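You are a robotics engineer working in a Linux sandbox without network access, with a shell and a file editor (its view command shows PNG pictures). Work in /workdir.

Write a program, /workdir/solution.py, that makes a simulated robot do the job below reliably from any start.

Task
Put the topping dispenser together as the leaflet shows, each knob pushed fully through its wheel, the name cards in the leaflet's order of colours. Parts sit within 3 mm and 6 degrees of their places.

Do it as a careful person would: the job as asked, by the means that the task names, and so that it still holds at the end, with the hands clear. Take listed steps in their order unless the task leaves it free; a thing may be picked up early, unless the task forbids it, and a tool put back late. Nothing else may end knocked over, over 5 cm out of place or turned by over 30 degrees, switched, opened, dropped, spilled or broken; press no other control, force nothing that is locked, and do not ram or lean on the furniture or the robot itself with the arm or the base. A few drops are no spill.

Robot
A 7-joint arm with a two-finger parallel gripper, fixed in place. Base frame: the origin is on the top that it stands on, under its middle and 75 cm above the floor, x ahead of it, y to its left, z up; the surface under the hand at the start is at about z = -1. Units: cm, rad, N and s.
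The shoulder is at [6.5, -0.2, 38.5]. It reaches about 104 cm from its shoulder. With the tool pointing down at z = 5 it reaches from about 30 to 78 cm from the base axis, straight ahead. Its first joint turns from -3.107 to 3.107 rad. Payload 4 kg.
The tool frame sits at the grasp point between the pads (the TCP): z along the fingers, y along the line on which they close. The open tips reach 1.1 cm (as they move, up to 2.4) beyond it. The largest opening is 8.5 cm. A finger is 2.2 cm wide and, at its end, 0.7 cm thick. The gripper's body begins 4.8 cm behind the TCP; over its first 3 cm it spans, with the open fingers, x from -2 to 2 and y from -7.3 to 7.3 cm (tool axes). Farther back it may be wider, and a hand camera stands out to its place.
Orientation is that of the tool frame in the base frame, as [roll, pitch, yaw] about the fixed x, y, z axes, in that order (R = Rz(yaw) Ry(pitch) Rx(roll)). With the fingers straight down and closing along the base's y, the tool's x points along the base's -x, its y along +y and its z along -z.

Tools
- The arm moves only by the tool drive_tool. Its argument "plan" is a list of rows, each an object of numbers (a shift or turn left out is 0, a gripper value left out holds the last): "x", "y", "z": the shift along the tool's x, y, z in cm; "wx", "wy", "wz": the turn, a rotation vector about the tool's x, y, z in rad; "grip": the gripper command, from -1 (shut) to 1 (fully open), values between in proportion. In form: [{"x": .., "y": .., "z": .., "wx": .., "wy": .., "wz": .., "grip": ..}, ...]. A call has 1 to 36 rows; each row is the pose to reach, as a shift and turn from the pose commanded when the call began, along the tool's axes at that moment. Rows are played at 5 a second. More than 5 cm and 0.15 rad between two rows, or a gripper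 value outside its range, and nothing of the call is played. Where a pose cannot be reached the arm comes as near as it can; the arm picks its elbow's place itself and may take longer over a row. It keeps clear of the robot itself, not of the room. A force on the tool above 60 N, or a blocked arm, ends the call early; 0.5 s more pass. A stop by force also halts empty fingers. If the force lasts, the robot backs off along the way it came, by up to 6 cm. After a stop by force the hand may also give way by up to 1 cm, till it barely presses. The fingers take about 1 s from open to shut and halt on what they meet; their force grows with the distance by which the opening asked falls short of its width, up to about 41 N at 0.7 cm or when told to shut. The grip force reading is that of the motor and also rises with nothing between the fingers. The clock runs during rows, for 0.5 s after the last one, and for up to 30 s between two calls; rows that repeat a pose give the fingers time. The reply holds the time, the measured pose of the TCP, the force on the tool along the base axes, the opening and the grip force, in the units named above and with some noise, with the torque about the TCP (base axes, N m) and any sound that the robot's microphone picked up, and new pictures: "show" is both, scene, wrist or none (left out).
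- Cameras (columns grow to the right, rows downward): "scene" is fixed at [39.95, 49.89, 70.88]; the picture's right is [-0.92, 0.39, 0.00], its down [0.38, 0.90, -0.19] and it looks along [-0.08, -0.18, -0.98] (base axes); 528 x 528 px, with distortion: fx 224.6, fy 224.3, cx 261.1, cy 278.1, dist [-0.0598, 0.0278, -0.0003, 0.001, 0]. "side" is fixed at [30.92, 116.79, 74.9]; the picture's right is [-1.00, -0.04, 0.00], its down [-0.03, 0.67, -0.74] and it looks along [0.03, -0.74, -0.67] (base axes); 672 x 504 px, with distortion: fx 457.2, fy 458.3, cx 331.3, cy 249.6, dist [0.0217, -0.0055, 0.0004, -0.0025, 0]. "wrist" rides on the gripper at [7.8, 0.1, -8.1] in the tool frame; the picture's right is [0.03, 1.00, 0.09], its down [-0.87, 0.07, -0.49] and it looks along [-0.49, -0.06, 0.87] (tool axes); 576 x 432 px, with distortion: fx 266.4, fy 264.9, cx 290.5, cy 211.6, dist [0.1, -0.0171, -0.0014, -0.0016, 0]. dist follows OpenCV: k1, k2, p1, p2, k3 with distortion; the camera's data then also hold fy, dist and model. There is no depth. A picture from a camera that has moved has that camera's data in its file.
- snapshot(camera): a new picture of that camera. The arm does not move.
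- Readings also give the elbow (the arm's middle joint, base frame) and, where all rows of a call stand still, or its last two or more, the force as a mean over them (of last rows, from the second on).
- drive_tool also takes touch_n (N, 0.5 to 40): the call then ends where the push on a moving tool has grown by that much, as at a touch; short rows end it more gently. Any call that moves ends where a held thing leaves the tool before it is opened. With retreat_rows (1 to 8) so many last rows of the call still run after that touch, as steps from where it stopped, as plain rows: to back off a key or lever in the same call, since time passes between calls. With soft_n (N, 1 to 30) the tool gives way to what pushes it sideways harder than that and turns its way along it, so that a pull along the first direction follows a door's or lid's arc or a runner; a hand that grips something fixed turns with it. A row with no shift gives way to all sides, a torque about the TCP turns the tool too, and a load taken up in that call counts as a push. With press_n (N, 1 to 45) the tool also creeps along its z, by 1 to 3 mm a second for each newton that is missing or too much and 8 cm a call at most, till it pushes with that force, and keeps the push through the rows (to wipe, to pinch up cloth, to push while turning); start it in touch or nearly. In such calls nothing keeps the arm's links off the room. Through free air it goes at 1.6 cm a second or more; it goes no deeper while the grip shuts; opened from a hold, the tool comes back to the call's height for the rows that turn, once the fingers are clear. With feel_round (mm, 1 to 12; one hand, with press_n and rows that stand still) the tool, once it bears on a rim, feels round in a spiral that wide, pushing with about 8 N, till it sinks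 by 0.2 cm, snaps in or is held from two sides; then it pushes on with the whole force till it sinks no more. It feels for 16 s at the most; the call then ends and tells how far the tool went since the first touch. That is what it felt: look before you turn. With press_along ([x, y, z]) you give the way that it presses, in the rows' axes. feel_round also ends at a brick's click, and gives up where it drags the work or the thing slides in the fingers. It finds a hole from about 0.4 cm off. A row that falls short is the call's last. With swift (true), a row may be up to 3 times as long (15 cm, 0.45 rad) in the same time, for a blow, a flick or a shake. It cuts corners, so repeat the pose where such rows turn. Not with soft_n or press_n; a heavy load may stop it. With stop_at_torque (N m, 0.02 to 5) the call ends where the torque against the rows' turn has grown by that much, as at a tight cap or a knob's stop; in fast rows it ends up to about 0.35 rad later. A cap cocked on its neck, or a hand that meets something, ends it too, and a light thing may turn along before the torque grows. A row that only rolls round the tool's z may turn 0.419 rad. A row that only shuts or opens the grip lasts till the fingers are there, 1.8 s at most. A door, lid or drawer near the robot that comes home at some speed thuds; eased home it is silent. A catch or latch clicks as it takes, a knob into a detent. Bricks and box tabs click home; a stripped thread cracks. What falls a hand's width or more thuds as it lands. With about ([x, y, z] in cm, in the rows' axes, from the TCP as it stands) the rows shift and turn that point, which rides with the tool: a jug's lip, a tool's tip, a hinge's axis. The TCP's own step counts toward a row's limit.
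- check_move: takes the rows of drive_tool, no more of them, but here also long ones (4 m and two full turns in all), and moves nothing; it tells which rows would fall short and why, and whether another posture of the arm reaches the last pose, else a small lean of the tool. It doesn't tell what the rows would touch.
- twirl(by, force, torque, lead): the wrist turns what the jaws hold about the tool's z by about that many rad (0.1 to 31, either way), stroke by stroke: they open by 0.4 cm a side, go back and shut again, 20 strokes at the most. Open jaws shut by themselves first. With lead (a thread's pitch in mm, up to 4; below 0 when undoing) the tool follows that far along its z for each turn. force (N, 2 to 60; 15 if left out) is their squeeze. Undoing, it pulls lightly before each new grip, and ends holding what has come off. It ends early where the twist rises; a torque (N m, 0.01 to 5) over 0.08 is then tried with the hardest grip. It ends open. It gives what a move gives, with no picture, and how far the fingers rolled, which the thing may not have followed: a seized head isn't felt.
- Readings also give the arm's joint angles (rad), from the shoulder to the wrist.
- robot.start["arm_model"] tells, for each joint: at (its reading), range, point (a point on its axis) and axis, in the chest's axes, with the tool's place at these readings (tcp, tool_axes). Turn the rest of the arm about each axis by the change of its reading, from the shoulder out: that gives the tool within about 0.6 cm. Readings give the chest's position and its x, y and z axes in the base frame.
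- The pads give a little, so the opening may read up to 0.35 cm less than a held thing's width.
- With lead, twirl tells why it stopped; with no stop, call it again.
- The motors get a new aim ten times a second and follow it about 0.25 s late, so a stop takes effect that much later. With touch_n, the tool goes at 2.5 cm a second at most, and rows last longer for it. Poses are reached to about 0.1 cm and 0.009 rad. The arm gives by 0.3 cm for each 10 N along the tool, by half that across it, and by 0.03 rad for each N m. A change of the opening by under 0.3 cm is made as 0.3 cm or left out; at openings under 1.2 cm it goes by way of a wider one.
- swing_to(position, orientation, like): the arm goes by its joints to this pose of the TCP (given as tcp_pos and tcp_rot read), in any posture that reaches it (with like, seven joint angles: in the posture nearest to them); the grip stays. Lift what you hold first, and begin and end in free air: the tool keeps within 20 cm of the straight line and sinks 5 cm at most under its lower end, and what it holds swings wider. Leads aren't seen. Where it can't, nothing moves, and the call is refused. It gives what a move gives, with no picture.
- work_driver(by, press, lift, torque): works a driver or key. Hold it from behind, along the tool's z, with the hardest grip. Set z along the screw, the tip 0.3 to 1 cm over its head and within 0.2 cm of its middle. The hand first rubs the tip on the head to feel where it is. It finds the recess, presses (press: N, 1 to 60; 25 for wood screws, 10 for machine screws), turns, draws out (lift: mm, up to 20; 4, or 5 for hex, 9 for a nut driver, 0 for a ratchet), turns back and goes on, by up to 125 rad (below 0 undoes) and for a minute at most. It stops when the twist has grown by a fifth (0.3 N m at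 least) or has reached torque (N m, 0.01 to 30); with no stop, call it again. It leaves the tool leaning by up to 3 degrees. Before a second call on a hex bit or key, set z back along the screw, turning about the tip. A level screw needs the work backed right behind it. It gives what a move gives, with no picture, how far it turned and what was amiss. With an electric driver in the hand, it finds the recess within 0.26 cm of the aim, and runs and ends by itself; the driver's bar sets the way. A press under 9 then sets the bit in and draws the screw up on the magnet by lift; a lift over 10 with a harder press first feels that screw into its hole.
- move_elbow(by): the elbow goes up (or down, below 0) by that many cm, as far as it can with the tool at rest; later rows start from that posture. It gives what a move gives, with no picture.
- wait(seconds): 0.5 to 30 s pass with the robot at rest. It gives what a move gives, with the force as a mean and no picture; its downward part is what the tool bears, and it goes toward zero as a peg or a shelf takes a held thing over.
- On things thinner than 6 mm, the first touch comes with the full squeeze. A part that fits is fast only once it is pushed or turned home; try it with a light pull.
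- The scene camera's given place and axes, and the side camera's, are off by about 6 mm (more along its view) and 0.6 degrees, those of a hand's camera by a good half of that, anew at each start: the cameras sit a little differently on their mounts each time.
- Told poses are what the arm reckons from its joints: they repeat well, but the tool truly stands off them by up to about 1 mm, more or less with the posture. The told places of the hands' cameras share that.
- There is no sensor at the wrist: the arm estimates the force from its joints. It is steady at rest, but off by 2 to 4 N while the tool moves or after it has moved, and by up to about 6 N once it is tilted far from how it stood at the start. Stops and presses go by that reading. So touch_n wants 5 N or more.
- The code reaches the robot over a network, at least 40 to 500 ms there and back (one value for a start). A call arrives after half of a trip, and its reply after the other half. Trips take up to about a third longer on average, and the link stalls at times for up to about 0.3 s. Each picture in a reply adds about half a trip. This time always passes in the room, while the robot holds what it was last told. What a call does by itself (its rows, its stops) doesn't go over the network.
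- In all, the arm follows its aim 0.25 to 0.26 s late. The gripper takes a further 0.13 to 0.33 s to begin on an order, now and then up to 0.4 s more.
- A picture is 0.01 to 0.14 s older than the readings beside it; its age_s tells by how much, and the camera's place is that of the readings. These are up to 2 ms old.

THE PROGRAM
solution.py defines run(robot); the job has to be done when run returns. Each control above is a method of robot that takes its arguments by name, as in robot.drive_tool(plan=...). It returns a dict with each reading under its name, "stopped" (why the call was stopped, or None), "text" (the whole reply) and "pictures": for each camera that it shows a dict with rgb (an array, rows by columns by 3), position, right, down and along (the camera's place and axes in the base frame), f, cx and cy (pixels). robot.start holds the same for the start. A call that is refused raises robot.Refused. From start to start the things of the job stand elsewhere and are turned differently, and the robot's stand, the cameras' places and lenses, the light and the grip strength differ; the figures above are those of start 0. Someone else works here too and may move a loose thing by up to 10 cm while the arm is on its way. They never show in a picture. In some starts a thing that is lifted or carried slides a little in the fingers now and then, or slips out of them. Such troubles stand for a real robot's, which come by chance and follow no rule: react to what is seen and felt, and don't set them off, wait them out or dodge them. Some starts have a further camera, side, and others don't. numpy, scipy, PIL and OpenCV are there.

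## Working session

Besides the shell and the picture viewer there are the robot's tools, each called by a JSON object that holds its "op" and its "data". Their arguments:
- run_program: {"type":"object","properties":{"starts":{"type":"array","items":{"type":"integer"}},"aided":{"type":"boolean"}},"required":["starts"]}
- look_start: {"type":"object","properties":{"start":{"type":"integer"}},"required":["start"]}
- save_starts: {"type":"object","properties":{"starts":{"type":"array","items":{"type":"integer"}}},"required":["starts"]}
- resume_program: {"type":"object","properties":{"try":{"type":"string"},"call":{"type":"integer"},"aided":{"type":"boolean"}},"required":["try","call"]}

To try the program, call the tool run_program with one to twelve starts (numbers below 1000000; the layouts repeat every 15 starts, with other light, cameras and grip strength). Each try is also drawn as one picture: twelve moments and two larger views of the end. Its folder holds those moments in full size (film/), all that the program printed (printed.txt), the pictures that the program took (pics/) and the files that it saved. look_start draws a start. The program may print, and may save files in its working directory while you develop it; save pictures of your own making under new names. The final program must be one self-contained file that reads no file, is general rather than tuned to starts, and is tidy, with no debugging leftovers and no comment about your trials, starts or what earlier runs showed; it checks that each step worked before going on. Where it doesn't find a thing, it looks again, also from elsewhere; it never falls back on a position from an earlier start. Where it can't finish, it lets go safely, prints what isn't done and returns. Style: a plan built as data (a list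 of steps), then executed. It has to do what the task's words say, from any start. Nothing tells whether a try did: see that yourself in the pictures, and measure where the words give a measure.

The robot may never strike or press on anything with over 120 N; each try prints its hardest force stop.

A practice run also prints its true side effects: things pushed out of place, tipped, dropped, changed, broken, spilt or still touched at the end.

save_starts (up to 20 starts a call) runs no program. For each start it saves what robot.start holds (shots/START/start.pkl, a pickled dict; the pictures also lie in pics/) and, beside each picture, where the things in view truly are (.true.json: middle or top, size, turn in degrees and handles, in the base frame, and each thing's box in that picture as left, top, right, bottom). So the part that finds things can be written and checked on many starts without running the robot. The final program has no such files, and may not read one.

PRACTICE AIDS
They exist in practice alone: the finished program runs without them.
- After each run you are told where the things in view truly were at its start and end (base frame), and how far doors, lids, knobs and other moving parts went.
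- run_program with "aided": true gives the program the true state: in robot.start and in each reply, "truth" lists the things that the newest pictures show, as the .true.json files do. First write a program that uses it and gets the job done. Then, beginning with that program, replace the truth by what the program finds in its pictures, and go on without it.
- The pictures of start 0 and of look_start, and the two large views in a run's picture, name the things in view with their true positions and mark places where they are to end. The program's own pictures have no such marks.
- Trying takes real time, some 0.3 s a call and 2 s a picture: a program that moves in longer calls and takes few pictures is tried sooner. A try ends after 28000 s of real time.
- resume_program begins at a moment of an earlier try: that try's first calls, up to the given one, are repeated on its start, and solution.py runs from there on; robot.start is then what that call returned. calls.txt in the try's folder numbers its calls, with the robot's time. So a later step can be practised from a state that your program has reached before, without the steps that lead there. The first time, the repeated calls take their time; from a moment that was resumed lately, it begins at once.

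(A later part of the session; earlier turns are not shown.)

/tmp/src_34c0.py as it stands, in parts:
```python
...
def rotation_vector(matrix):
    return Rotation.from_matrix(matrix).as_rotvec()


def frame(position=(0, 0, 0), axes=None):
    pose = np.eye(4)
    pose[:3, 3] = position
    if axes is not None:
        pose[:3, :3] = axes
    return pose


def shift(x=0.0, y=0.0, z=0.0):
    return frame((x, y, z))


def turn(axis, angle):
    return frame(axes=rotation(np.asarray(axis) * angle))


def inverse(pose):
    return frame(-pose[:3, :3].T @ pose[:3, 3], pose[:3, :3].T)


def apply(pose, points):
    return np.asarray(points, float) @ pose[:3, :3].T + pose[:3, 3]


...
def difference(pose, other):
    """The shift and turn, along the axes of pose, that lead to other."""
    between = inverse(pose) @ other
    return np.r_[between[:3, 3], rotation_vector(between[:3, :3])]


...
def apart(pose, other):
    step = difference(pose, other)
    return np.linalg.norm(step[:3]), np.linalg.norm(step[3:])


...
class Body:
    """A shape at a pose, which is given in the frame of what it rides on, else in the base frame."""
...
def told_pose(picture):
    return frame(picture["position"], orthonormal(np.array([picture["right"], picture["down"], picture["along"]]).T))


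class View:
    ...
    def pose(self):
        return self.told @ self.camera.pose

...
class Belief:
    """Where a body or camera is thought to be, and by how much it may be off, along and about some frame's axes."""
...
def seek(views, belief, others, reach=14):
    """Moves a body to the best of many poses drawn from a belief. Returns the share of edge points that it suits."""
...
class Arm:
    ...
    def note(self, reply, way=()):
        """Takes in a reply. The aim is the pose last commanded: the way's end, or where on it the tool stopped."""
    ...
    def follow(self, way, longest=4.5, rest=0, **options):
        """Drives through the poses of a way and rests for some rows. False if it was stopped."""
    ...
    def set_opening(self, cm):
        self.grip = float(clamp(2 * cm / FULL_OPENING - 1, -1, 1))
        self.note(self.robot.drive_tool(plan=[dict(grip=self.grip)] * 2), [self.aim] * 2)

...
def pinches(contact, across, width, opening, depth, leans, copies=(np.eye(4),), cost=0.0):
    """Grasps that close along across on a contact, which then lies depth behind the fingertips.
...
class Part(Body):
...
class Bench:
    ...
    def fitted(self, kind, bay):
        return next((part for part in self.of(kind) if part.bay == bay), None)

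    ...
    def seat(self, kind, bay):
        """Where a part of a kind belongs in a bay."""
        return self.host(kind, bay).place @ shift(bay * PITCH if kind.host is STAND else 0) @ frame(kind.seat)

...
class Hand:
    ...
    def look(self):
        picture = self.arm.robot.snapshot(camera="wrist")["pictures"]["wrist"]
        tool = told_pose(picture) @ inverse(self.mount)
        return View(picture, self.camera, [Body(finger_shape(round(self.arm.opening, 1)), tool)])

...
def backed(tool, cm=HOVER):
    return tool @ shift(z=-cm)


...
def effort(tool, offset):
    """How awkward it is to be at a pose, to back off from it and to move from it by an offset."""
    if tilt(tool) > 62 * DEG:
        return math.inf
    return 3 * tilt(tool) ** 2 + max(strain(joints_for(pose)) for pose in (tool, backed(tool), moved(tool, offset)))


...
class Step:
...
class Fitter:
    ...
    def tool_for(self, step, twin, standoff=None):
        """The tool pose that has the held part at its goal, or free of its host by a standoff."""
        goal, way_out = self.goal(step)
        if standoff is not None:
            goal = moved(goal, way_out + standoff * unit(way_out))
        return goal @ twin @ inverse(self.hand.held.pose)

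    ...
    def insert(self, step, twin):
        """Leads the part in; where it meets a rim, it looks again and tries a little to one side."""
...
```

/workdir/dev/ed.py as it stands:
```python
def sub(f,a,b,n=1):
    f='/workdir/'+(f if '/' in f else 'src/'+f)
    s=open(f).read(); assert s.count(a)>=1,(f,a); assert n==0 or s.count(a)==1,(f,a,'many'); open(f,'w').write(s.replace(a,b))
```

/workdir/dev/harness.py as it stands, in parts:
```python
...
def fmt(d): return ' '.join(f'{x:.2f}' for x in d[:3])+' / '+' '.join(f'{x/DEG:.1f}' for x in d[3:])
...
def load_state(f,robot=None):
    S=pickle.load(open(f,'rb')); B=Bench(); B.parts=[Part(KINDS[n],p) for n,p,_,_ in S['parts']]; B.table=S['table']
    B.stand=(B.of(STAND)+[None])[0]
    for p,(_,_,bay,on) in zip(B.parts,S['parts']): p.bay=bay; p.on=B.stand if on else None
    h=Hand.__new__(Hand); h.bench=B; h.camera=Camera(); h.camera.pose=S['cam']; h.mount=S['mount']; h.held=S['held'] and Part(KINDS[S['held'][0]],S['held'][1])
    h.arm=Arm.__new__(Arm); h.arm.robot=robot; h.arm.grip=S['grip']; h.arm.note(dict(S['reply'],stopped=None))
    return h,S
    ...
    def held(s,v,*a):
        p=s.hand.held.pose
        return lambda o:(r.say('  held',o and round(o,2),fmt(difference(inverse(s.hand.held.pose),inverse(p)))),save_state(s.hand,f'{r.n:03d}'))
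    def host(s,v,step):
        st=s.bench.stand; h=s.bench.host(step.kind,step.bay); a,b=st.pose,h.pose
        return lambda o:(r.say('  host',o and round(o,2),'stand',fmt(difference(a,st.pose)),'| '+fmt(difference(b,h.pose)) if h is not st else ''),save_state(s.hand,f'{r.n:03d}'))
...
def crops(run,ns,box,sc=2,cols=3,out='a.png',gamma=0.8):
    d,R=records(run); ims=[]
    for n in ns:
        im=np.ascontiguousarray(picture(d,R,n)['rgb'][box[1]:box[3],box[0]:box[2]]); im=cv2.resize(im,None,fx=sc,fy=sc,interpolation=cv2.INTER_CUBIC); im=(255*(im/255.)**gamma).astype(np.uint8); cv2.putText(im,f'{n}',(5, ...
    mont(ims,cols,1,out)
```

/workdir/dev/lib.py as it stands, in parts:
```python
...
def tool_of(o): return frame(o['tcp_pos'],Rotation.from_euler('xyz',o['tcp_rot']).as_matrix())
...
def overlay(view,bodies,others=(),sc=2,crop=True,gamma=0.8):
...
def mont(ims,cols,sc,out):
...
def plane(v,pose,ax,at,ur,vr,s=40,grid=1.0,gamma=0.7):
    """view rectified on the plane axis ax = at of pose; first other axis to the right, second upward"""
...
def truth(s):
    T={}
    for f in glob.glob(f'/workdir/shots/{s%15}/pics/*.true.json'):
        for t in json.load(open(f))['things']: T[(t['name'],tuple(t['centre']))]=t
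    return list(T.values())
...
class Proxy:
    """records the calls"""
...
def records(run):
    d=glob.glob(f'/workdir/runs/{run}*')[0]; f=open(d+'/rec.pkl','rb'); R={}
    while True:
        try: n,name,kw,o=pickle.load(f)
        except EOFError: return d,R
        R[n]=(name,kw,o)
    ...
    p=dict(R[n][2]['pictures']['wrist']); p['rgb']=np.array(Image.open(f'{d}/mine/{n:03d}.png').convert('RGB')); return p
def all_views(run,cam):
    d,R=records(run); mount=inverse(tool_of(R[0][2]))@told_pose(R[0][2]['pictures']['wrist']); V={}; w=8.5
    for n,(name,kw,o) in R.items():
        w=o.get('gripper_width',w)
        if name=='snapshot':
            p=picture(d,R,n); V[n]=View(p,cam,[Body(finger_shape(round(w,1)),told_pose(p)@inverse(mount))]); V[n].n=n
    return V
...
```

```bash
cd /workdir && grep -E "^X|held|host" runs/023_start7/log.txt | sed 's/  */ /g; s/0\./\./g' | cut -c1-170
```

```text
[190 422s] held .75 -.09 .01 .11 / -.1 -.4 .1
[193 427s] held .83 -.00 .00 .00 / -.0 .2 .0
[193 427s] host .0 stand -.01 .01 .02 / .0 .0 .1 | .00 .00 .00 / .0 .0 .0
[195 430s] held .83 .00 -.00 -.01 / .0 .0 -.0
[195 430s] host .0 stand -.04 .01 -.02 / .0 .0 .0 | .00 .00 .00 / .0 .0 .0
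X 198 [ .1 -1.1 .9] [ .07 -.04] -5.07 -5.12 | -.01 -.03 .03 / .4 -.1 -.0 | .00 .00 .00 / .0 .0 .0 | .4 0
X 200 [-.1 -3.6 1. ] [ .12 -.1 ] -4.82 -4.81 | -.01 -.00 .06 / 1.0 -.2 -.1 | .00 .00 .00 / -.0 -.0 -.0 | .6 0
X 202 [-1.8 -1.6 .7] [ .09 -.03] -4.49 -4.46 | -.01 .03 .09 / 2.0 -.3 -.0 | .00 .01 .02 / -1.2 .0 -.0 | .5 0
X 204 [-.1 -2.2 1.7] [ .17 -.09] -4.27 -4.21 | -.01 .05 .12 / 2.8 -.4 -.0 | .00 .01 .02 / -1.2 .0 -.0 | .3 0
X 206 [-.4 -4.5 2.5] [ .22 -.08] -4.02 -3.97 | -.01 .04 .15 / 3.0 -.4 .1 | -.08 .06 .05 / -3.3 -1.6 -2.1 | .1 0
X 208 [ .4 -3.5 1.8] [ .22 -.18] -3.72 -3.71 | -.01 .03 .17 / 3.2 -.5 .2 | -.11 .10 .09 / -5.2 -2.4 -3.1 | .0 -1
X 210 [-.7 -5.9 3.4] [ .3 -.17] -3.50 -3.43 | -.01 .04 .18 / 3.8 -.6 .1 | -.12 .12 .12 / -6.4 -2.1 -3.1 | -.1 -1
X 212 [-2.3 -5.2 2.7] [ .33 -.17] -3.23 -3.18 | -.01 .04 .21 / 4.3 -.8 .1 | -.12 .15 .15 / -7.8 -2.1 -3.2 | -.3 -2
X 214 [-.9 -7.5 3.9] [ .44 -.16] -3.04 -3.02 | -.00 .03 .24 / 4.9 -1.0 .1 | -.13 .17 .17 / -8.7 -1.7 -3.2 | -.5 -6
X 216 [ 2.1 -8.6 .9] [ .58 -.18] -2.88 -2.83 | -.01 .04 .31 / 5.5 -1.2 -.2 | -.07 .20 .22 / -1.6 -.9 -.9 | -.7 4
X 218 [ 3.3 -8.7 .4] [ .58 -.23] -2.70 -2.75 | .01 -.00 .34 / 5.8 -1.6 -.3 | -.05 .21 .23 / -11.0 -.6 -.5 | -.7 9
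X 220 [ 1.2 -8.8 1.7] [ .62 -.22] -2.57 -2.63 | .02 -.06 .36 / 6.1 -1.9 -.5 | -.08 .22 .24 / -11.5 -.8 -1.0 | -.8 8
X 222 [ 1.3 -8.9 .8] [ .63 -.22] -2.45 -2.60 | -.02 -.13 .38 / 6.3 -2.4 -.1 | -.09 .23 .25 / -11.9 -.5 -1.0 | -.9 7
X 224 [ 1.7 -11.5 1.2] [ .66 -.22] -2.37 -2.54 | -.03 -.18 .43 / 6.3 -2.9 .2 | -.07 .25 .27 / -12.7 -.3 -.3 | -.9 4
X 226 [ 3. -9.4 1.4] [ .61 -.22] -2.23 -2.50 | .01 -.26 .46 / 6.4 -3.0 -.4 | -.09 .25 .27 / -12.8 -.1 -.9 | -.9 6
X 228 [ .4 -1. 1.1] [ .59 -.21] -2.07 -2.44 | .02 -.33 .49 / 6.2 -3.1 -.5 | -.11 .26 .28 / -13.2 -.3 -1.2 | -1.0 4
X 230 [ 1.2 -1.2 1.5] [ .61 -.23] -1.93 -2.35 | .03 -.42 .53 / 6.1 -3.0 -.4 | -.13 .28 .29 / -13.9 -.7 -1.3 | -1.2 2
X 232 [ 3.9 -8.9 1.7] [ .6 -.25] -1.78 -2.29 | .03 -.52 .56 / 6.3 -3.1 -.5 | -.11 .29 .31 / -14.4 -.2 -.8 | -1.3 10
X 234 [ 1.1 -9.3 2.4] [ .59 -.21] -1.62 -2.23 | .03 -.62 .61 / 5.9 -3.0 -.7 | -.13 .30 .32 / -14.9 -.7 -.9 | -1.4 3
X 236 [ .7 -8.6 2.7] [ .55 -.23] -1.42 -2.18 | .03 -.76 .65 / 5.1 -3.0 -.6 | -.14 .31 .33 / -15.5 -1.1 -1.2 | -1.4 9
X 238 [ 1.9 -6.9 2.3] [ .53 -.2 ] -1.20 -2.11 | .02 -.91 .70 / 4.4 -3.2 -.8 | -.15 .33 .35 / -16.5 -1.6 -.8 | -1.5 8
X 240 [-.2 1.5 -1.9] [-. .01] -.45 -1.37 | -.00 -.90 .72 / 3.2 -3.8 -.1 | -.15 .33 .35 / -16.5 -1.6 -.8 | -1.9 5
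X 242 [-.5 .3 -.8] [-.01 .03] -.14 -1.05 | .01 -.91 .71 / 2.9 -4.2 .3 | -.15 .33 .34 / -16.4 -1.6 -.8 | -2.1 -2
X 244 [ .7 1. -.7] [ .03 -.03] .12 -.75 | .01 -.90 .71 / 2.8 -4.4 .5 | -.15 .34 .36 / -16.9 -1.7 -.8 | -2.4 -1
X 246 [ .4 .1 -1.6] [ .05 -.03] .40 -.40 | -.00 -.84 .79 / 2.5 -4.7 .4 | -.21 .34 .35 / -17.1 -5.7 .2 | -2.5 -1
X 248 [ .4 .8 -. ] [.02 .01] .73 -.13 | -.00 -.86 .76 / 3.7 -4.9 .5 | -.22 .34 .35 / -17.1 -6.3 .6 | -2.7 -2
X 250 [ .8 1. -1. ] [-.02 -.04] 1.06 .21 | .00 -.85 .76 / 4.9 -5.0 .4 | -.23 .34 .35 / -17.5 -6.4 .5 | -3.0 -11
X 252 [-1.1 1.4 -1.3] [-.01 . ] 1.36 .55 | -.01 -.84 .78 / 6.2 -5.3 .2 | -.23 .34 .35 / -17.5 -6.7 .4 | -3.2 -5
```

```bash
cd /workdir && cat > dev/kx.py <<'E'
from harness import *
class KX:
  def __init__(s,robot,run,n,bay=-1):
    s.r=r=Proxy(robot,n); s.h,S=load_state(f'/workdir/runs/{run}/mine/{n:03d}.pkl',r); h=r.hand=s.h; F=Fitter(h); s.arm=h.arm; step=Step(KNOB,bay)
    s.tw=min(KNOB.twins,key=lambda t:apart(F.tool_for(step,t),s.arm.pose)[1]); s.st=h.bench.stand; s.A=s.st.pose[:3,:3]; s.ch=h.bench.host(KNOB,bay); s.wh=h.bench.fitted(WHEEL,bay)
    s.seat=h.bench.seat(KNOB,bay); s.k=h.held; s.k0,s.c0,s.s0=s.k.pose,s.ch.pose,s.st.pose; s.y=-6.0; s.lag=0
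  def tool(s,y,ph=0,z=0,x=0,pitch=0): return s.seat@shift(x,-1.35,z)@turn(X,pitch*DEG)@shift(0,y+1.35,0)@turn(Y,ph*DEG)@s.tw@inverse(s.k0)
  def cycle(s,adv,amp,z,n=1,pitch=0,x=0,look=True):
    m=math.ceil(amp/7.6); phs=([amp*i/m for i in list(range(1,m+1))+list(range(m-1,-m-1,-1))+list(range(-m+1,1))] if amp else [0]*5)*n
    s.arm.follow([s.tool(s.y+n*adv*(i+1)/len(phs),p,z,x,pitch) for i,p in enumerate(phs)],1,rest=2); s.y+=n*adv
    s.report(f'{adv} {amp} {z:.2f}',look)
  def report(s,tag,look=True):
    arm,h=s.arm,s.h; f=np.array(arm.reply.get('mean force',arm.reply['force']))@s.A; m=np.array(arm.reply['moment'])@s.A
    e=(arm.aim-arm.pose)[:3,3]@s.A; s.lag=e[1]; w=rotation_vector(arm.pose[:3,:3]@arm.aim[:3,:3].T)@s.A/DEG; s.e=e
    if look:
      v=h.look(); s.k.on=v.riders[0]; P=h.bench.parts+[s.k]
      for p,b in ((s.k,Belief(s.k,0.1,2)),(s.ch,Belief(s.ch,0.1,2.5))):
        seek([v],b,P); fit([(v,p)],[b],P)
    dk,dc=difference(s.k0,s.k.pose),difference(s.c0,s.ch.pose)
    print(f'X {s.r.n} {tag} | y{s.y-s.lag:.2f} F',*f.round(1),'M',*m.round(2),'e',*e.round(2),f'tp{w[0]:.1f} | k {dk[3]/DEG:.1f} {dk[5]/DEG:.1f} c {dc[0]:.2f} {dc[1]:.2f} {dc[3]/DEG:.1f} {dc[5]/DEG:.1f}',file=s.r.log)
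E
cat > solution.py <<'E'
import sys
sys.path.insert(0,'/workdir/dev')
from kx import *
def run(robot):
  x=KX(robot,'022_start7',136)
  x.cycle(0.6,0,0)
  for i in range(4): x.cycle(0.3,22,-0.05)
  x.cycle(0,22,-0.05); x.cycle(0,22,0)
  for z in (-0.1,-0.05,0,0.05,0.1,0.15):
    x.cycle(0,22,z); x.cycle(0.25,0,z)
  x.cycle(0,22,0)
  for i in range(3): x.cycle(0.1,22,0)
  for i in range(3): x.cycle(0.1,7,0)
  for i in range(3): x.cycle(-0.2,22,0)
E
```

```text
(no output)
```

{"op": "resume_program", "data": {"try": "022_start7", "call": 136}}

```text
start 7: the program ran to its end; ended at 425 s after 58 calls; force stops 0; side effects: td knob0 is still touched; picture: runs/024_start7/film.png
truly, at the start (base frame, cm): topping dispenser stand middle [32.8, 15.6, 3.5], turned 81.0 degrees; crumb catcher middle [49.2, 14.8, 0.0], turned 91.0 degrees; granola name card middle [31.9, 54.5, 1.3], turned -84.0 degrees; wheel chute middle [51.6, 49.6, 2.5], turned 91.0 degrees; portion wheel middle [25.1, 59.7, 1.2], turned 93.0 degrees; dispenser knob middle [39.6, 39.0, 1.4], turned 106.0 degrees; topping hopper middle [48.6, -24.5, 4.9], turned 62.0 degrees; hopper lid middle [48.9, -7.0, 0.8], turned 98.0 degrees; raisins name card middle [33.5, 39.3, 1.3], turned -83.0 degrees; wheel chute middle [25.1, 47.9, 2.5], turned 95.0 degrees; portion wheel middle [26.7, 40.4, 1.2], turned 91.0 degrees; dispenser knob middle [39.3, 47.6, 1.4], turned 96.0 degrees; topping hopper middle [35.4, -22.5, 4.9], turned 87.0 degrees; hopper lid middle [36.2, -8.2, 0.8], turned 93.0 degrees; almonds name card middle [32.7, 46.9, 1.3], turned -84.0 degrees; wheel chute middle [51.6, 40.6, 2.5], turned 79.0 degrees
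truly, at the end (base frame, cm): topping dispenser stand middle [32.8, 15.6, 3.5], turned 81.0 degrees; crumb catcher middle [33.9, 15.3, 0.6], turned 81.0 degrees; granola name card middle [31.9, 54.5, 1.3], turned -84.0 degrees; wheel chute middle [33.1, 26.1, 9.5], turned 81.0 degrees; portion wheel middle [25.1, 59.7, 1.2], turned 93.0 degrees; dispenser knob middle [33.8, 4.9, 11.2], turned 81.0 degrees; topping hopper middle [48.6, -24.5, 4.9], turned 62.0 degrees; hopper lid middle [48.9, -7.0, 0.8], turned 98.0 degrees; raisins name card middle [33.5, 39.3, 1.3], turned -83.0 degrees; wheel chute middle [30.1, 5.5, 9.7], turned 81.0 degrees; portion wheel middle [26.7, 40.4, 1.2], turned 91.0 degrees; dispenser knob middle [39.3, 47.6, 1.4], turned 96.0 degrees; topping hopper middle [35.4, -22.5, 4.9], turned 87.0 degrees; hopper lid middle [36.2, -8.2, 0.8], turned 93.0 degrees; almonds name card middle [32.7, 46.9, 1.3], turned -84.0 degrees; wheel chute middle [31.4, 15.9, 9.5], turned 81.0 degrees
```

```bash
cd /workdir && grep -E "^X" runs/024_start7/log.txt | sed 's/^X //; s/\b0\./\./g' | cut -c1-170
```

```text
138 .6 0 .00 | y-5.42 F .9 -.6 -.6 M .06 .35 .05 e .02 .02 .07 tp-.2 | k .2 .2 c .02 -.02 -.0 -.0
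140 .3 22 -.05 | y-5.15 F -.9 -1.1 1.5 M -.27 -.07 .2 e -.05 .05 -.03 tp0.1 | k 1.0 .6 c .01 .02 -.1 -.1
142 .3 22 -.05 | y-4.92 F -2.0 -3.3 1.9 M -.43 .0 .11 e -.06 .12 -.12 tp-.3 | k 1.6 1.1 c .03 .03 -.6 -.1
144 .3 22 -.05 | y-4.70 F -1.0 -3.8 1.8 M -.23 .2 .16 e -.04 .2 -.08 tp-.3 | k 1.7 1.1 c .03 .04 -.4 -.1
146 .3 22 -.05 | y-4.40 F -3.0 -5.3 3.1 M -.16 -.16 .17 e -.04 .2 -.07 tp-.2 | k 1.6 1.0 c .05 .06 -.6 -.1
148 0 22 -.05 | y-4.27 F -2.0 -2.5 1.1 M -.13 -.11 .06 e -.05 .07 -.05 tp-.2 | k 1.9 1.2 c .06 .05 -.1 -.2
150 0 22 .00 | y-4.16 F -2.4 -1.7 1.9 M -.33 -.29 -.0 e -.03 -.04 .01 tp-.3 | k 1.9 1.3 c .08 .06 .1 -.1
152 0 22 -.10 | y-4.13 F -.9 1.0 3.4 M -.44 -.25 .17 e -.03 -.07 -.01 tp0.1 | k 2.3 1.3 c .04 .07 .0 -.2
154 .25 0 -.10 | y-4.10 F -.9 -1.3 3.8 M -.51 -.04 .23 e -.03 .15 -.05 tp-.2 | k 2.2 1.2 c .05 .08 .1 -.1
156 0 22 -.05 | y-3.98 F -1.7 -2.3 2.3 M -.04 .01 .25 e -.02 .03 .01 tp0.1 | k 2.5 1.4 c .06 .07 .1 -.2
158 .25 0 -.05 | y-3.93 F -.8 -4.7 2.1 M -.16 .08 .08 e .0 .23 -.04 tp-.3 | k 2.7 1.5 c .06 .07 -.2 -.2
160 0 22 .00 | y-3.75 F -1.0 -1.6 1.1 M -.35 .05 .16 e -.03 .05 -.0 tp-.2 | k 2.1 1.0 c .06 .06 -.1 -.2
162 .25 0 .00 | y-3.69 F .5 -4.3 1.9 M -.41 -.07 .13 e -.02 .24 -.07 tp-.4 | k 1.8 .7 c .06 .04 -.6 -.2
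164 0 22 .05 | y-3.53 F -1.7 -1.0 .7 M -.55 -.18 .1 e -.02 .08 .03 tp-.3 | k 2.2 1.0 c .05 .05 -.4 -.3
166 .25 0 .05 | y-3.48 F -.6 -2.2 .7 M -.6 -.02 .09 e .01 .28 -.04 tp-.6 | k 2.4 1.1 c .07 .02 -.9 -.3
168 0 22 .10 | y-3.26 F .0 -1.0 1.1 M -.48 .16 .18 e -.03 .06 .02 tp-.3 | k 2.5 1.2 c .04 .04 -1.1 -.3
170 .25 0 .10 | y-3.18 F -.6 -4.2 1.3 M -.18 -.13 .17 e -.03 .23 -.06 tp-.7 | k 2.7 1.3 c .06 .03 -1.9 -.3
172 0 22 .15 | y-3.00 F -.6 -2.7 .7 M -.31 .08 .04 e -.04 .05 -.01 tp-.3 | k 2.4 1.0 c .07 .02 -1.6 -.3
174 .25 0 .15 | y-2.96 F -.1 -4.3 1.7 M -.42 .1 .06 e -.02 .26 -.06 tp-.6 | k 2.2 1.0 c .07 .02 -1.9 -.3
176 0 22 .00 | y-2.81 F -.5 -3.8 1.2 M -.18 .08 .21 e -.01 .11 -.03 tp-.2 | k 2.2 .9 c .05 .03 -.7 -.4
178 .1 22 .00 | y-2.68 F -.3 -2.5 1.6 M -.23 -.09 .2 e -.01 .08 -.01 tp-.4 | k 2.1 .7 c .05 .03 -.1 -.4
180 .1 22 .00 | y-2.55 F -.0 -2.0 1.3 M -.49 .07 .18 e -.01 .05 .02 tp-.0 | k 2.6 1.2 c .05 .06 -.4 -.3
182 .1 22 .00 | y-2.45 F -1.1 -2.9 -.9 M -.29 -.05 .23 e .01 .05 -.01 tp0.1 | k 2.9 1.4 c .07 .05 -.4 -.4
184 .1 7 .00 | y-2.41 F .9 -3.3 1.1 M .02 .33 -.12 e .01 .11 .0 tp-.3 | k 3.1 1.6 c .07 .05 -.2 -.4
186 .1 7 .00 | y-2.31 F -1.6 -3.8 2.2 M -.45 .07 .01 e -.02 .11 -.02 tp-.3 | k 3.3 1.8 c .07 .05 -.5 -.3
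188 .1 7 .00 | y-2.26 F .8 -3.1 1.3 M -.44 .41 .18 e -.03 .16 -.02 tp-.4 | k 3.4 1.9 c .08 .05 -.5 -.4
190 -.2 22 .00 | y-2.20 F -.6 .6 1.5 M -.3 .1 .17 e -.03 -.1 .06 tp0.2 | k 3.4 1.9 c .08 .02 -.0 -.3
192 -.2 22 .00 | y-2.40 F -1.3 .1 1.1 M -.07 .03 .18 e -.01 -.1 .04 tp0.1 | k 3.6 1.9 c .08 -.02 1.0 -.4
194 -.2 22 .00 | y-2.62 F -.2 .4 .6 M .0 .19 .16 e .03 -.08 .01 tp-.0 | k 3.5 1.8 c .07 .04 4.5 -.4
```

```bash
cd /workdir && python - <<'E'
import sys; sys.path.insert(0,'dev')
from ed import sub
sub('dev/kx.py',"for p,b in ((s.k,Belief(s.k,0.1,2)),","s.k.pose=s.k0\n      for p,b in ((s.k,Belief(s.k,0.1,2)),")
sub('dev/kx.py',"'M',*m.round(2),","")
E
cat > solution.py <<'E'
import sys
sys.path.insert(0,'/workdir/dev')
from kx import *
def run(robot):
  x=KX(robot,'013_start7',195); arm=x.arm
  x.cycle(0.6,0,0)
  while x.y<-0.7: x.cycle(0.2,22,-0.05,2)
  while x.y<0.5: x.cycle(0.1,15,-0.05-0.3*x.lag,2)
  x.cycle(0.0,7,-0.05-0.3*x.lag,4)
  arm.follow([x.tool(x.y-x.lag-0.15)],rest=2); arm.set_opening(2.3); arm.follow([backed(arm.aim,1.5),backed(arm.aim,5)],1,rest=1); x.h.look()
E
```

```text
(no output)
```

{"op": "resume_program", "data": {"try": "013_start7", "call": 195}}

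```text
start 7: the program ran to its end; ended at 558 s after 44 calls; force stops 0; side effects: none; picture: runs/025_start7/film.png
truly, at the start (base frame, cm): topping dispenser stand middle [32.8, 15.6, 3.5], turned 81.0 degrees; crumb catcher middle [49.2, 14.8, 0.0], turned 91.0 degrees; granola name card middle [31.9, 54.5, 1.3], turned -84.0 degrees; wheel chute middle [51.6, 49.6, 2.5], turned 91.0 degrees; portion wheel middle [25.1, 59.7, 1.2], turned 93.0 degrees; dispenser knob middle [39.6, 39.0, 1.4], turned 106.0 degrees; topping hopper middle [48.6, -24.5, 4.9], turned 62.0 degrees; hopper lid middle [48.9, -7.0, 0.8], turned 98.0 degrees; raisins name card middle [33.5, 39.3, 1.3], turned -83.0 degrees; wheel chute middle [25.1, 47.9, 2.5], turned 95.0 degrees; portion wheel middle [26.7, 40.4, 1.2], turned 91.0 degrees; dispenser knob middle [39.3, 47.6, 1.4], turned 96.0 degrees; topping hopper middle [35.4, -22.5, 4.9], turned 87.0 degrees; hopper lid middle [36.2, -8.2, 0.8], turned 93.0 degrees; almonds name card middle [32.7, 46.9, 1.3], turned -84.0 degrees; wheel chute middle [51.6, 40.6, 2.5], turned 79.0 degrees
truly, at the end (base frame, cm): topping dispenser stand middle [32.7, 15.6, 3.5], turned 81.0 degrees; crumb catcher middle [33.9, 15.4, 0.6], turned 81.0 degrees; granola name card middle [31.9, 54.5, 1.3], turned -84.0 degrees; wheel chute middle [33.1, 26.1, 9.5], turned 81.0 degrees; portion wheel middle [31.5, 15.9, 11.3], turned 81.0 degrees; dispenser knob middle [31.2, 5.4, 11.2], turned 81.0 degrees; topping hopper middle [48.6, -24.5, 4.9], turned 62.0 degrees; hopper lid middle [48.9, -7.0, 0.8], turned 98.0 degrees; raisins name card middle [33.5, 39.3, 1.3], turned -83.0 degrees; wheel chute middle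 [29.8, 5.5, 9.5], turned 81.0 degrees; portion wheel middle [29.7, 5.6, 11.3], turned 81.0 degrees; dispenser knob middle [39.3, 47.6, 1.4], turned 96.0 degrees; topping hopper middle [35.4, -22.5, 4.9], turned 87.0 degrees; hopper lid middle [36.2, -8.2, 0.8], turned 93.0 degrees; almonds name card middle [32.7, 46.9, 1.3], turned -84.0 degrees; wheel chute middle [31.4, 15.9, 9.5], turned 81.0 degrees
```

```bash
cd /workdir && grep -E "^X" runs/025_start7/log.txt | sed 's/^X //; s/\b0\./\./g' | cut -c1-170; cd dev; python -c "
from harness import *
d,R=records('025'); ns=[n for n in R if R[n][0]=='snapshot']
crops('025',ns[-9:-7]+ns[-4:],(260,80,540,320),1.5,3)"
```

```text
197 .6 0 .00 | y-5.41 F 1.0 1.0 -.4 e .02 .01 -.02 tp0.1 | k -.3 -.1 c .02 -.00 -.1 -.0
199 .2 22 -.05 | y-5.11 F -.9 -.8 -.1 e -.06 .11 -.06 tp0.1 | k .6 .2 c .04 .03 -.4 -.2
201 .2 22 -.05 | y-4.61 F -2.5 -1.5 1.2 e -.02 .01 -.06 tp0.2 | k .6 .1 c .07 .04 -.9 -.3
203 .2 22 -.05 | y-4.31 F -1.7 -3.7 .3 e -.06 .11 -.13 tp0.1 | k .4 -.1 c .09 .05 -1.9 -.2
205 .2 22 -.05 | y-4.00 F -1.5 -3.2 2.2 e -.06 .2 -.14 tp-.4 | k .4 -.2 c .09 .06 -1.5 -.3
207 .2 22 -.05 | y-3.68 F -2.3 -6.8 4.2 e -.06 .28 -.17 tp-.2 | k .6 -.3 c .11 .07 -2.1 -.3
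209 .2 22 -.05 | y-3.32 F -2.3 -7.5 4.1 e -.08 .32 -.2 tp-.5 | k .5 -.4 c .11 .08 -2.2 -.3
211 .2 22 -.05 | y-2.92 F -2.6 -7.8 3.5 e -.1 .32 -.22 tp-.3 | k .3 -.7 c .12 .07 -2.5 -.4
213 .2 22 -.05 | y-2.49 F -2.0 -6.7 3.9 e -.08 .29 -.21 tp-.5 | k .6 -.5 c .11 .06 -2.5 -.4
215 .2 22 -.05 | y-2.11 F -2.9 -6.3 3.2 e -.09 .31 -.26 tp-.6 | k .6 -.5 c .11 .08 -2.4 -.4
217 .2 22 -.05 | y-1.70 F -.4 -6.5 2.8 e -.1 .3 -.22 tp-.5 | k .7 -.5 c .09 .08 -2.6 -.6
219 .2 22 -.05 | y-1.32 F -1.3 -7.2 1.3 e -.07 .32 -.2 tp-.6 | k .7 -.5 c .10 .05 -2.2 -.6
221 .2 22 -.05 | y-.95 F -1.5 -7.3 4.0 e -.1 .35 -.21 tp-.6 | k .4 -.7 c .11 .05 -2.0 -.6
223 .1 15 -.16 | y-.70 F -2.3 -5.8 2.7 e -.09 .3 -.22 tp-.7 | k .6 -.5 c .11 .06 -1.4 -.6
225 .1 15 -.14 | y-.50 F -2.1 -6.7 2.1 e -.07 .3 -.19 tp-.7 | k .5 -.2 c .11 .05 -1.2 -.7
227 .1 15 -.14 | y-.30 F -2.6 -6.2 3.1 e -.07 .3 -.19 tp-.6 | k .1 -.7 c .10 .07 -1.1 -.7
229 .1 15 -.14 | y-.08 F -2.5 -5.6 3.2 e -.07 .28 -.19 tp-.6 | k .0 -.5 c .13 .07 -1.0 -.7
231 .1 15 -.13 | y0.10 F -2.4 -5.8 1.5 e -.09 .3 -.23 tp-.6 | k .3 -.6 c .13 .10 -1.4 -.7
233 .1 15 -.14 | y0.19 F -1.4 -7.1 5.1 e -.07 .41 -.32 tp-.7 | k .3 -.6 c .14 .11 -1.8 -.6
235 .0 7 -.17 | y0.17 F -3.8 -7.9 7.1 e -.09 .43 -.32 tp-.3 | k .0 -.2 c .14 .11 -1.7 -.6
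```

View /workdir/v/a.png

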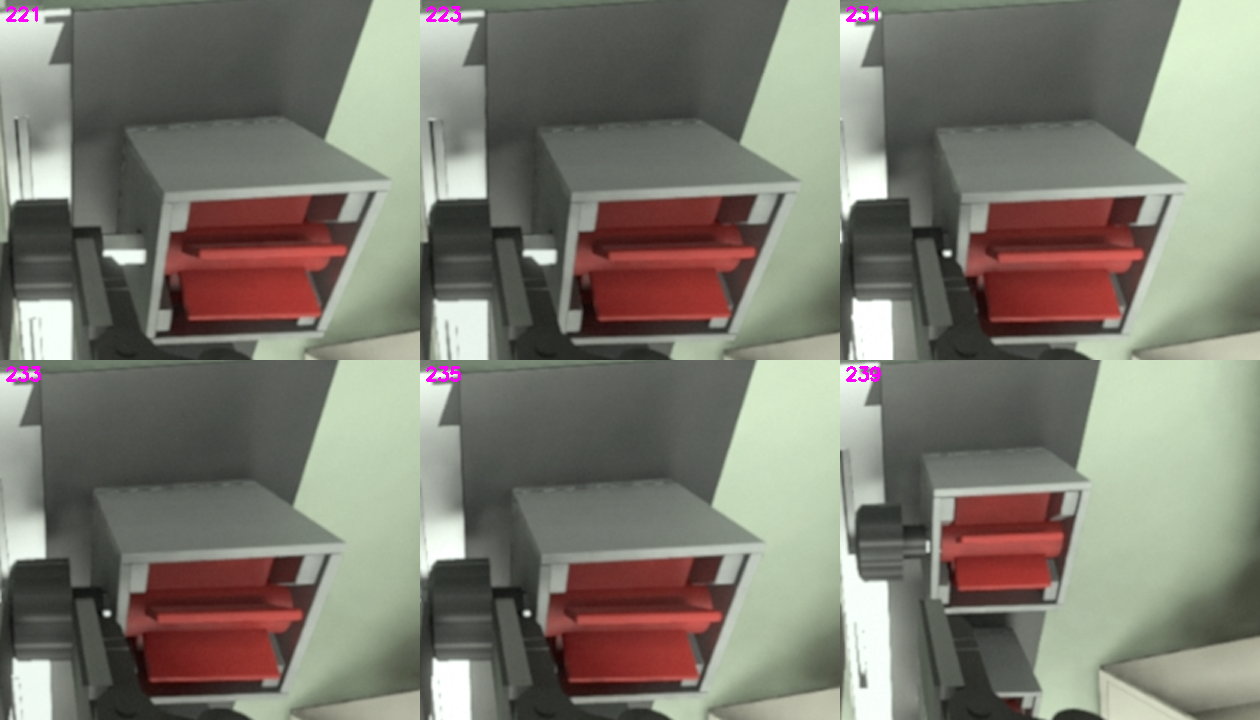

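```bash
cd /workdir/dev; cat > t20.py <<'E'
from harness import *
h,S=load_state('/workdir/runs/013_start7/mine/195.pkl'); V=all_views('025',h.camera); v=V[239]; B=h.bench; ch=B.host(KNOB,-1)
k=Part(KNOB,B.seat(KNOB,-1)); P=B.parts+[k]
for p,b in ((B.stand,Belief(B.stand,0.2,0.5)),(ch,Belief(ch,(0.1,0.1,0.02),(0.3,0.3,1.5)))):
    seek([v],b,P); print(fit([(v,p)],[b],P))
k.pose=B.seat(KNOB,-1); b=Belief(k,(0.03,0.3,0.03),1); seek([v],b,P); print(fit([(v,k)],[b],P), fmt(difference(B.seat(KNOB,-1),k.pose)))
print(apply(inverse(ch.place),v.pose[:3,3]))
a=plane(v,ch.place,2,5.1,(-7,1),(-2.5,2.5),80,0.5)
v2=V[221]; kk=Body(KNOB.shape,v2.riders[0].pose@h.held.pose); print(apply(inverse(kk.pose),v2.pose[:3,3]))
fr=frame(kk.pose[:3,3],B.stand.pose[:3,:3])
mont([a,plane(v2,fr,2,0,(-5.5,2.5),(-2.5,2.5),80,0.5),overlay(v,[k,ch],P,sc=3)],2,1,'a.png')
E
python t20.py; grep -h -A12 '"dispenser knob"' ../shots/7/pics/*scene.true.json | head -30 | tr -d '\n ' | cut -c1-600
```

```text
{"time_s":0.0,"things":[{"name":"toppingdispenserstand","centre":[32.8,15.6,3.5],"size":[34.0,11.8,8.6],"yaw":81.0,"tilt":0,"foot_top_z":[-0.8,7.8],"box":[249,171,296,270]},{"name":"crumbcatcher","centre":[49.2,14.8,0.0],"size":[29.7,11.2,1.6],"yaw":91.0,"tilt":0,"foot_top_z":[-0.8,0.8],"box":[208,188,242,263]},{"name":"granolanamecard","centre":[31.9,54.5,1.3],"size":[5.6,0.4,3.4],"yaw":-84.0,"tilt":0,"foot_top_z":[-0.4,3.0],"box":[282,326,288,349]},{"name":"wheelchute","centre":[51.6,49.6,2.5],"size":[5.6,5.6,6.6],"yaw":91.0,"tilt":0,"foot_top_z":[-0.8,5.8],"box":[201,308,224,333]},{"name":"Traceback (most recent call last):
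  File "/workdir/dev/t20.py", line 2, in <module>
    h,S=load_state('/workdir/runs/013_start7/mine/195.pkl'); V=all_views('025',h.camera); v=V[239]; B=h.bench; ch=B.host(KNOB,-1)
                                                               ~~~~~~~~~^^^^^^^^^^^^^^^^
  File "/workdir/dev/lib.py", line 105, in all_views
    d,R=records(run); mount=inverse(tool_of(R[0][2]))@told_pose(R[0][2]['pictures']['wrist']); V={}; w=8.5
                                            ~^^^
KeyError: 0
```

View /workdir/v/a.png

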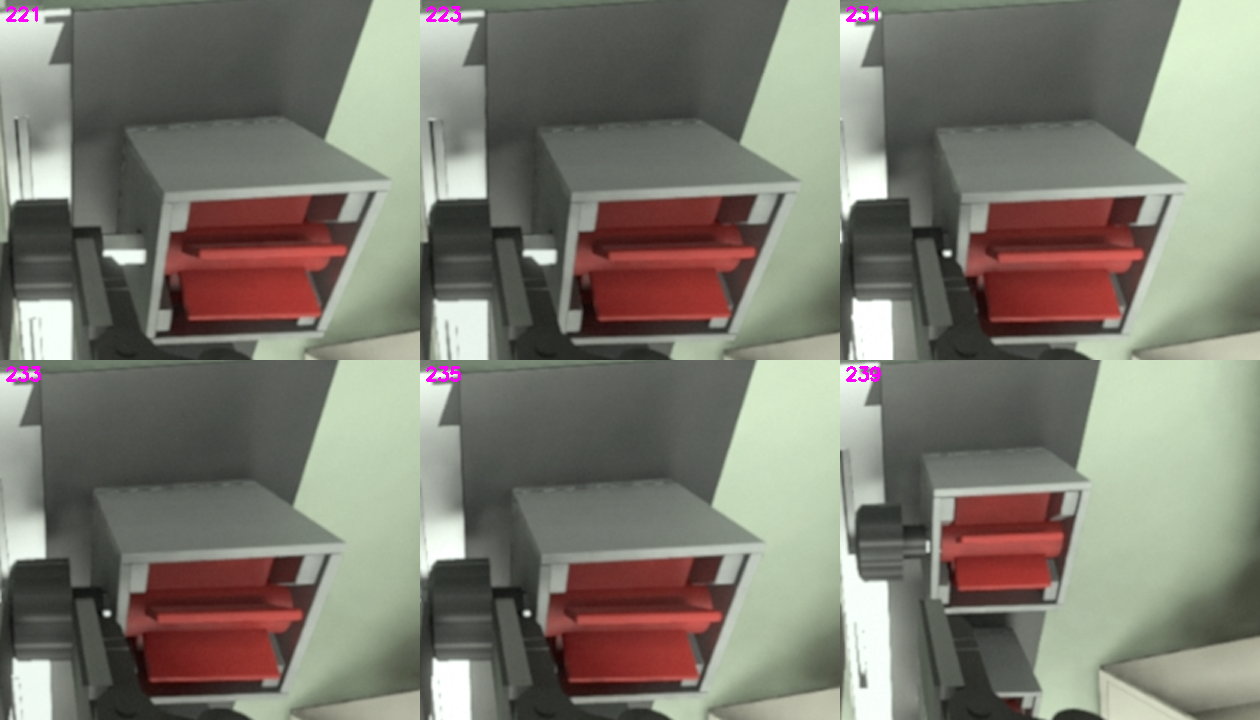

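```bash
cd /workdir/dev; python - <<'E'
from ed import sub
sub('dev/lib.py',"""def all_views(run,cam):
    d,R=records(run); mount=inverse(tool_of(R[0][2]))@told_pose(R[0][2]['pictures']['wrist']); V={}; w=8.5""","""def all_views(run,cam,mount=None):
    d,R=records(run); V={}; w=8.5
    if mount is None: mount=inverse(tool_of(R[0][2]))@told_pose(R[0][2]['pictures']['wrist'])""")
sub('dev/t20.py',"h.camera)","h.camera,h.mount)")
E
python t20.py; python -c "
from lib import *
print([t for t in truth(7) if 'knob' in t['name']][0])"
```

```text
0.8300529782614452
0.8731687019265764
0.5555555555555556 -0.00 -0.06 -0.00 / 0.0 -0.0 -0.1
[-7.901 -4.638 20.877]
[-7.818 -3.125 10.836]
{'name': 'dispenser knob', 'centre': [39.6, 39.0, 1.4], 'size': [3.3, 8.7, 3.3], 'yaw': 106.0, 'tilt': 0, 'foot_top_z': [-0.2, 3.1], 'box': [240, 281, 269, 295]}
```

View /workdir/v/a.png

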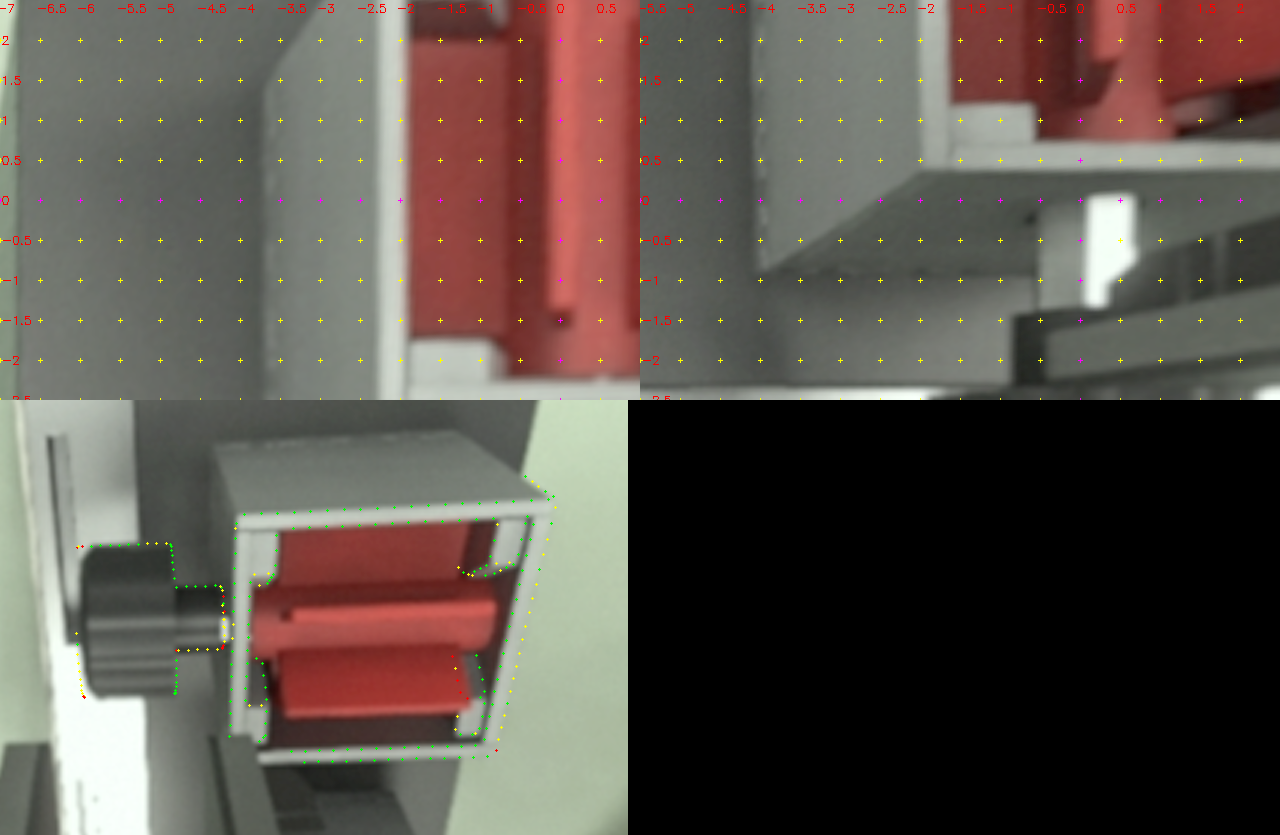

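```bash
cd /workdir && cat > solution.py <<'E'
import sys
sys.path.insert(0,'/workdir/dev')
from harness import *
def run(robot):
  r=Proxy(robot,238); h,S=load_state('/workdir/runs/013_start7/mine/195.pkl',r); r.hand=h; arm=h.arm; arm.note(robot.start); h.held=None; arm.set_opening(4.4)
  B=h.bench; ch=B.host(KNOB,-1); k=Part(KNOB,B.seat(KNOB,-1)); P=B.parts+[k]; p0=arm.pose; A=B.stand.pose[:3,:3]
  def see():
    v=h.look()
    for p,b in ((B.stand,Belief(B.stand,0.2,0.5)),(ch,Belief(ch,(0.1,0.1,0.02),(0.3,0.3,1.5)))):
        seek([v],b,P); fit([(v,p)],[b],P)
  see(); seat=B.seat(KNOB,-1)
  g=min(pinches(KNOB_HEAD*Y,X,3.3,4.8,1.15,[0]),key=lambda g:effort(seat@g.pose,Z)).pose
  arm.follow([backed(seat@g,5)]); arm.follow([seat@g],1,rest=1); arm.set_opening(2); y=0
  phs=[7.5*x for x in (1,2,3,2,1,0,-1,-2,-3,-2,-1,0)]
  for adv in (0.15,0.15,0.15,0.1,0,0):
    arm.follow([seat@shift(0,y+adv*(i+1)/12,-0.3*y)@turn(Y,p*DEG)@g for i,p in enumerate(phs)],rest=2); y+=adv
    print(np.round(np.array(arm.reply['force'])@A,1),((arm.pose-seat@g)[:3,3]@A).round(2))
  arm.follow([seat@g],rest=2); arm.set_opening(4.4); arm.follow([backed(arm.aim,1.5),backed(arm.aim,5),p0],1,rest=1); see()
E
```

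```text
(no output)
```

{"op": "resume_program", "data": {"try": "025_start7", "call": 238}}

```text
start 7: the program ran to its end; ended at 597 s after 15 calls; force stops 0; side effects: none; picture: runs/026_start7/film.png
truly, at the start (base frame, cm): topping dispenser stand middle [32.8, 15.6, 3.5], turned 81.0 degrees; crumb catcher middle [49.2, 14.8, 0.0], turned 91.0 degrees; granola name card middle [31.9, 54.5, 1.3], turned -84.0 degrees; wheel chute middle [51.6, 49.6, 2.5], turned 91.0 degrees; portion wheel middle [25.1, 59.7, 1.2], turned 93.0 degrees; dispenser knob middle [39.6, 39.0, 1.4], turned 106.0 degrees; topping hopper middle [48.6, -24.5, 4.9], turned 62.0 degrees; hopper lid middle [48.9, -7.0, 0.8], turned 98.0 degrees; raisins name card middle [33.5, 39.3, 1.3], turned -83.0 degrees; wheel chute middle [25.1, 47.9, 2.5], turned 95.0 degrees; portion wheel middle [26.7, 40.4, 1.2], turned 91.0 degrees; dispenser knob middle [39.3, 47.6, 1.4], turned 96.0 degrees; topping hopper middle [35.4, -22.5, 4.9], turned 87.0 degrees; hopper lid middle [36.2, -8.2, 0.8], turned 93.0 degrees; almonds name card middle [32.7, 46.9, 1.3], turned -84.0 degrees; wheel chute middle [51.6, 40.6, 2.5], turned 79.0 degrees
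truly, at the end (base frame, cm): topping dispenser stand middle [32.7, 15.6, 3.5], turned 81.0 degrees; crumb catcher middle [33.9, 15.4, 0.6], turned 81.0 degrees; granola name card middle [31.9, 54.5, 1.3], turned -84.0 degrees; wheel chute middle [33.1, 26.1, 9.5], turned 81.0 degrees; portion wheel middle [31.5, 15.9, 11.3], turned 81.0 degrees; dispenser knob middle [31.2, 5.3, 11.3], turned 81.0 degrees; topping hopper middle [48.6, -24.5, 4.9], turned 62.0 degrees; hopper lid middle [48.9, -7.0, 0.8], turned 98.0 degrees; raisins name card middle [33.5, 39.3, 1.3], turned -83.0 degrees; wheel chute middle [29.7, 5.5, 9.5], turned 81.0 degrees; portion wheel middle [29.8, 5.5, 11.4], turned 81.0 degrees; dispenser knob middle [39.3, 47.6, 1.4], turned 96.0 degrees; topping hopper middle [35.4, -22.5, 4.9], turned 87.0 degrees; hopper lid middle [36.2, -8.2, 0.8], turned 93.0 degrees; almonds name card middle [32.7, 46.9, 1.3], turned -84.0 degrees; wheel chute middle [31.4, 15.9, 9.5], turned 81.0 degrees
[ 0.9 -2.9 -1.2] [ 0.02  0.08 -0.02]
[ 1.1 -2.7  1.9] [ 0.05  0.12 -0.04]
[ 2.7 -6.7  1.5] [ 0.05  0.16 -0.05]
[ 0.8 -5.8  1.7] [ 0.08  0.18 -0.03]
[ 1.  -6.3  2.8] [ 0.07  0.16 -0.06]
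[ 1.  -6.   3.2] [ 0.07  0.16 -0.06]
```

```bash
cd /workdir/dev; python -c "
from harness import *
d,R=records('026'); ns=[n for n in R if R[n][0]=='snapshot']
crops('026',ns,(260,140,440,270),3.5,2)"
```

```text
(no output)
```

View /workdir/v/a.png

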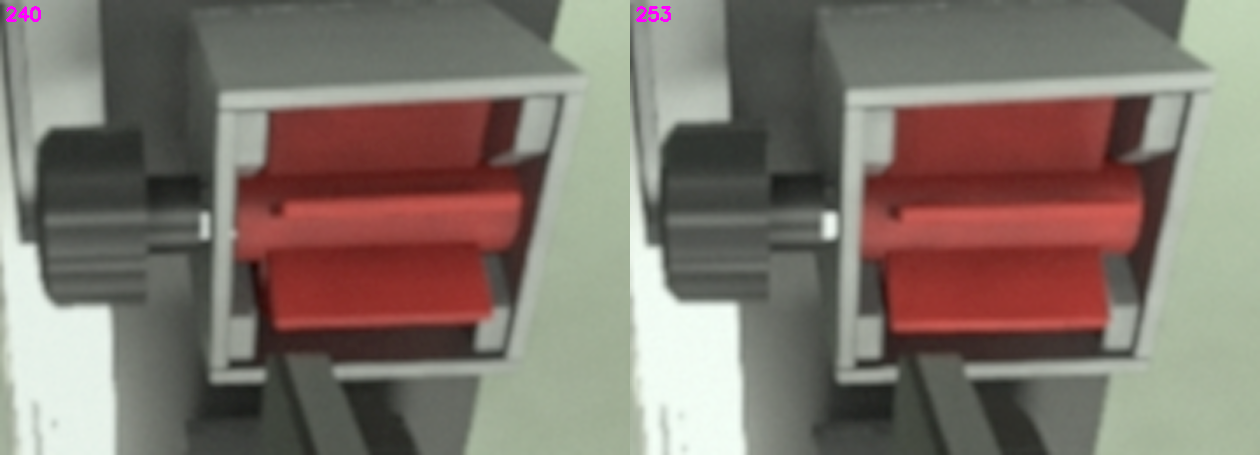

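```bash
cd /workdir && python - <<'E'
import sys; sys.path.insert(0,'dev')
from ed import sub
sub('./solution.py',"(0.15,0.15,0.15,0.1,0,0)","(0.15,0.15,0.15,0.15,0.15,0.1,0.1,0.1,0.1,0,0)")
sub('./solution.py',"-0.3*y)","-0.4*y)")
sub('./solution.py',"arm.follow([seat@g],rest=2); arm.set","print(arm.reply['text'][-200:]); h.look(); arm.follow([seat@shift(0,0.3,-0.05)@g],0.1,rest=2); arm.set")
E
```

```text
(no output)
```

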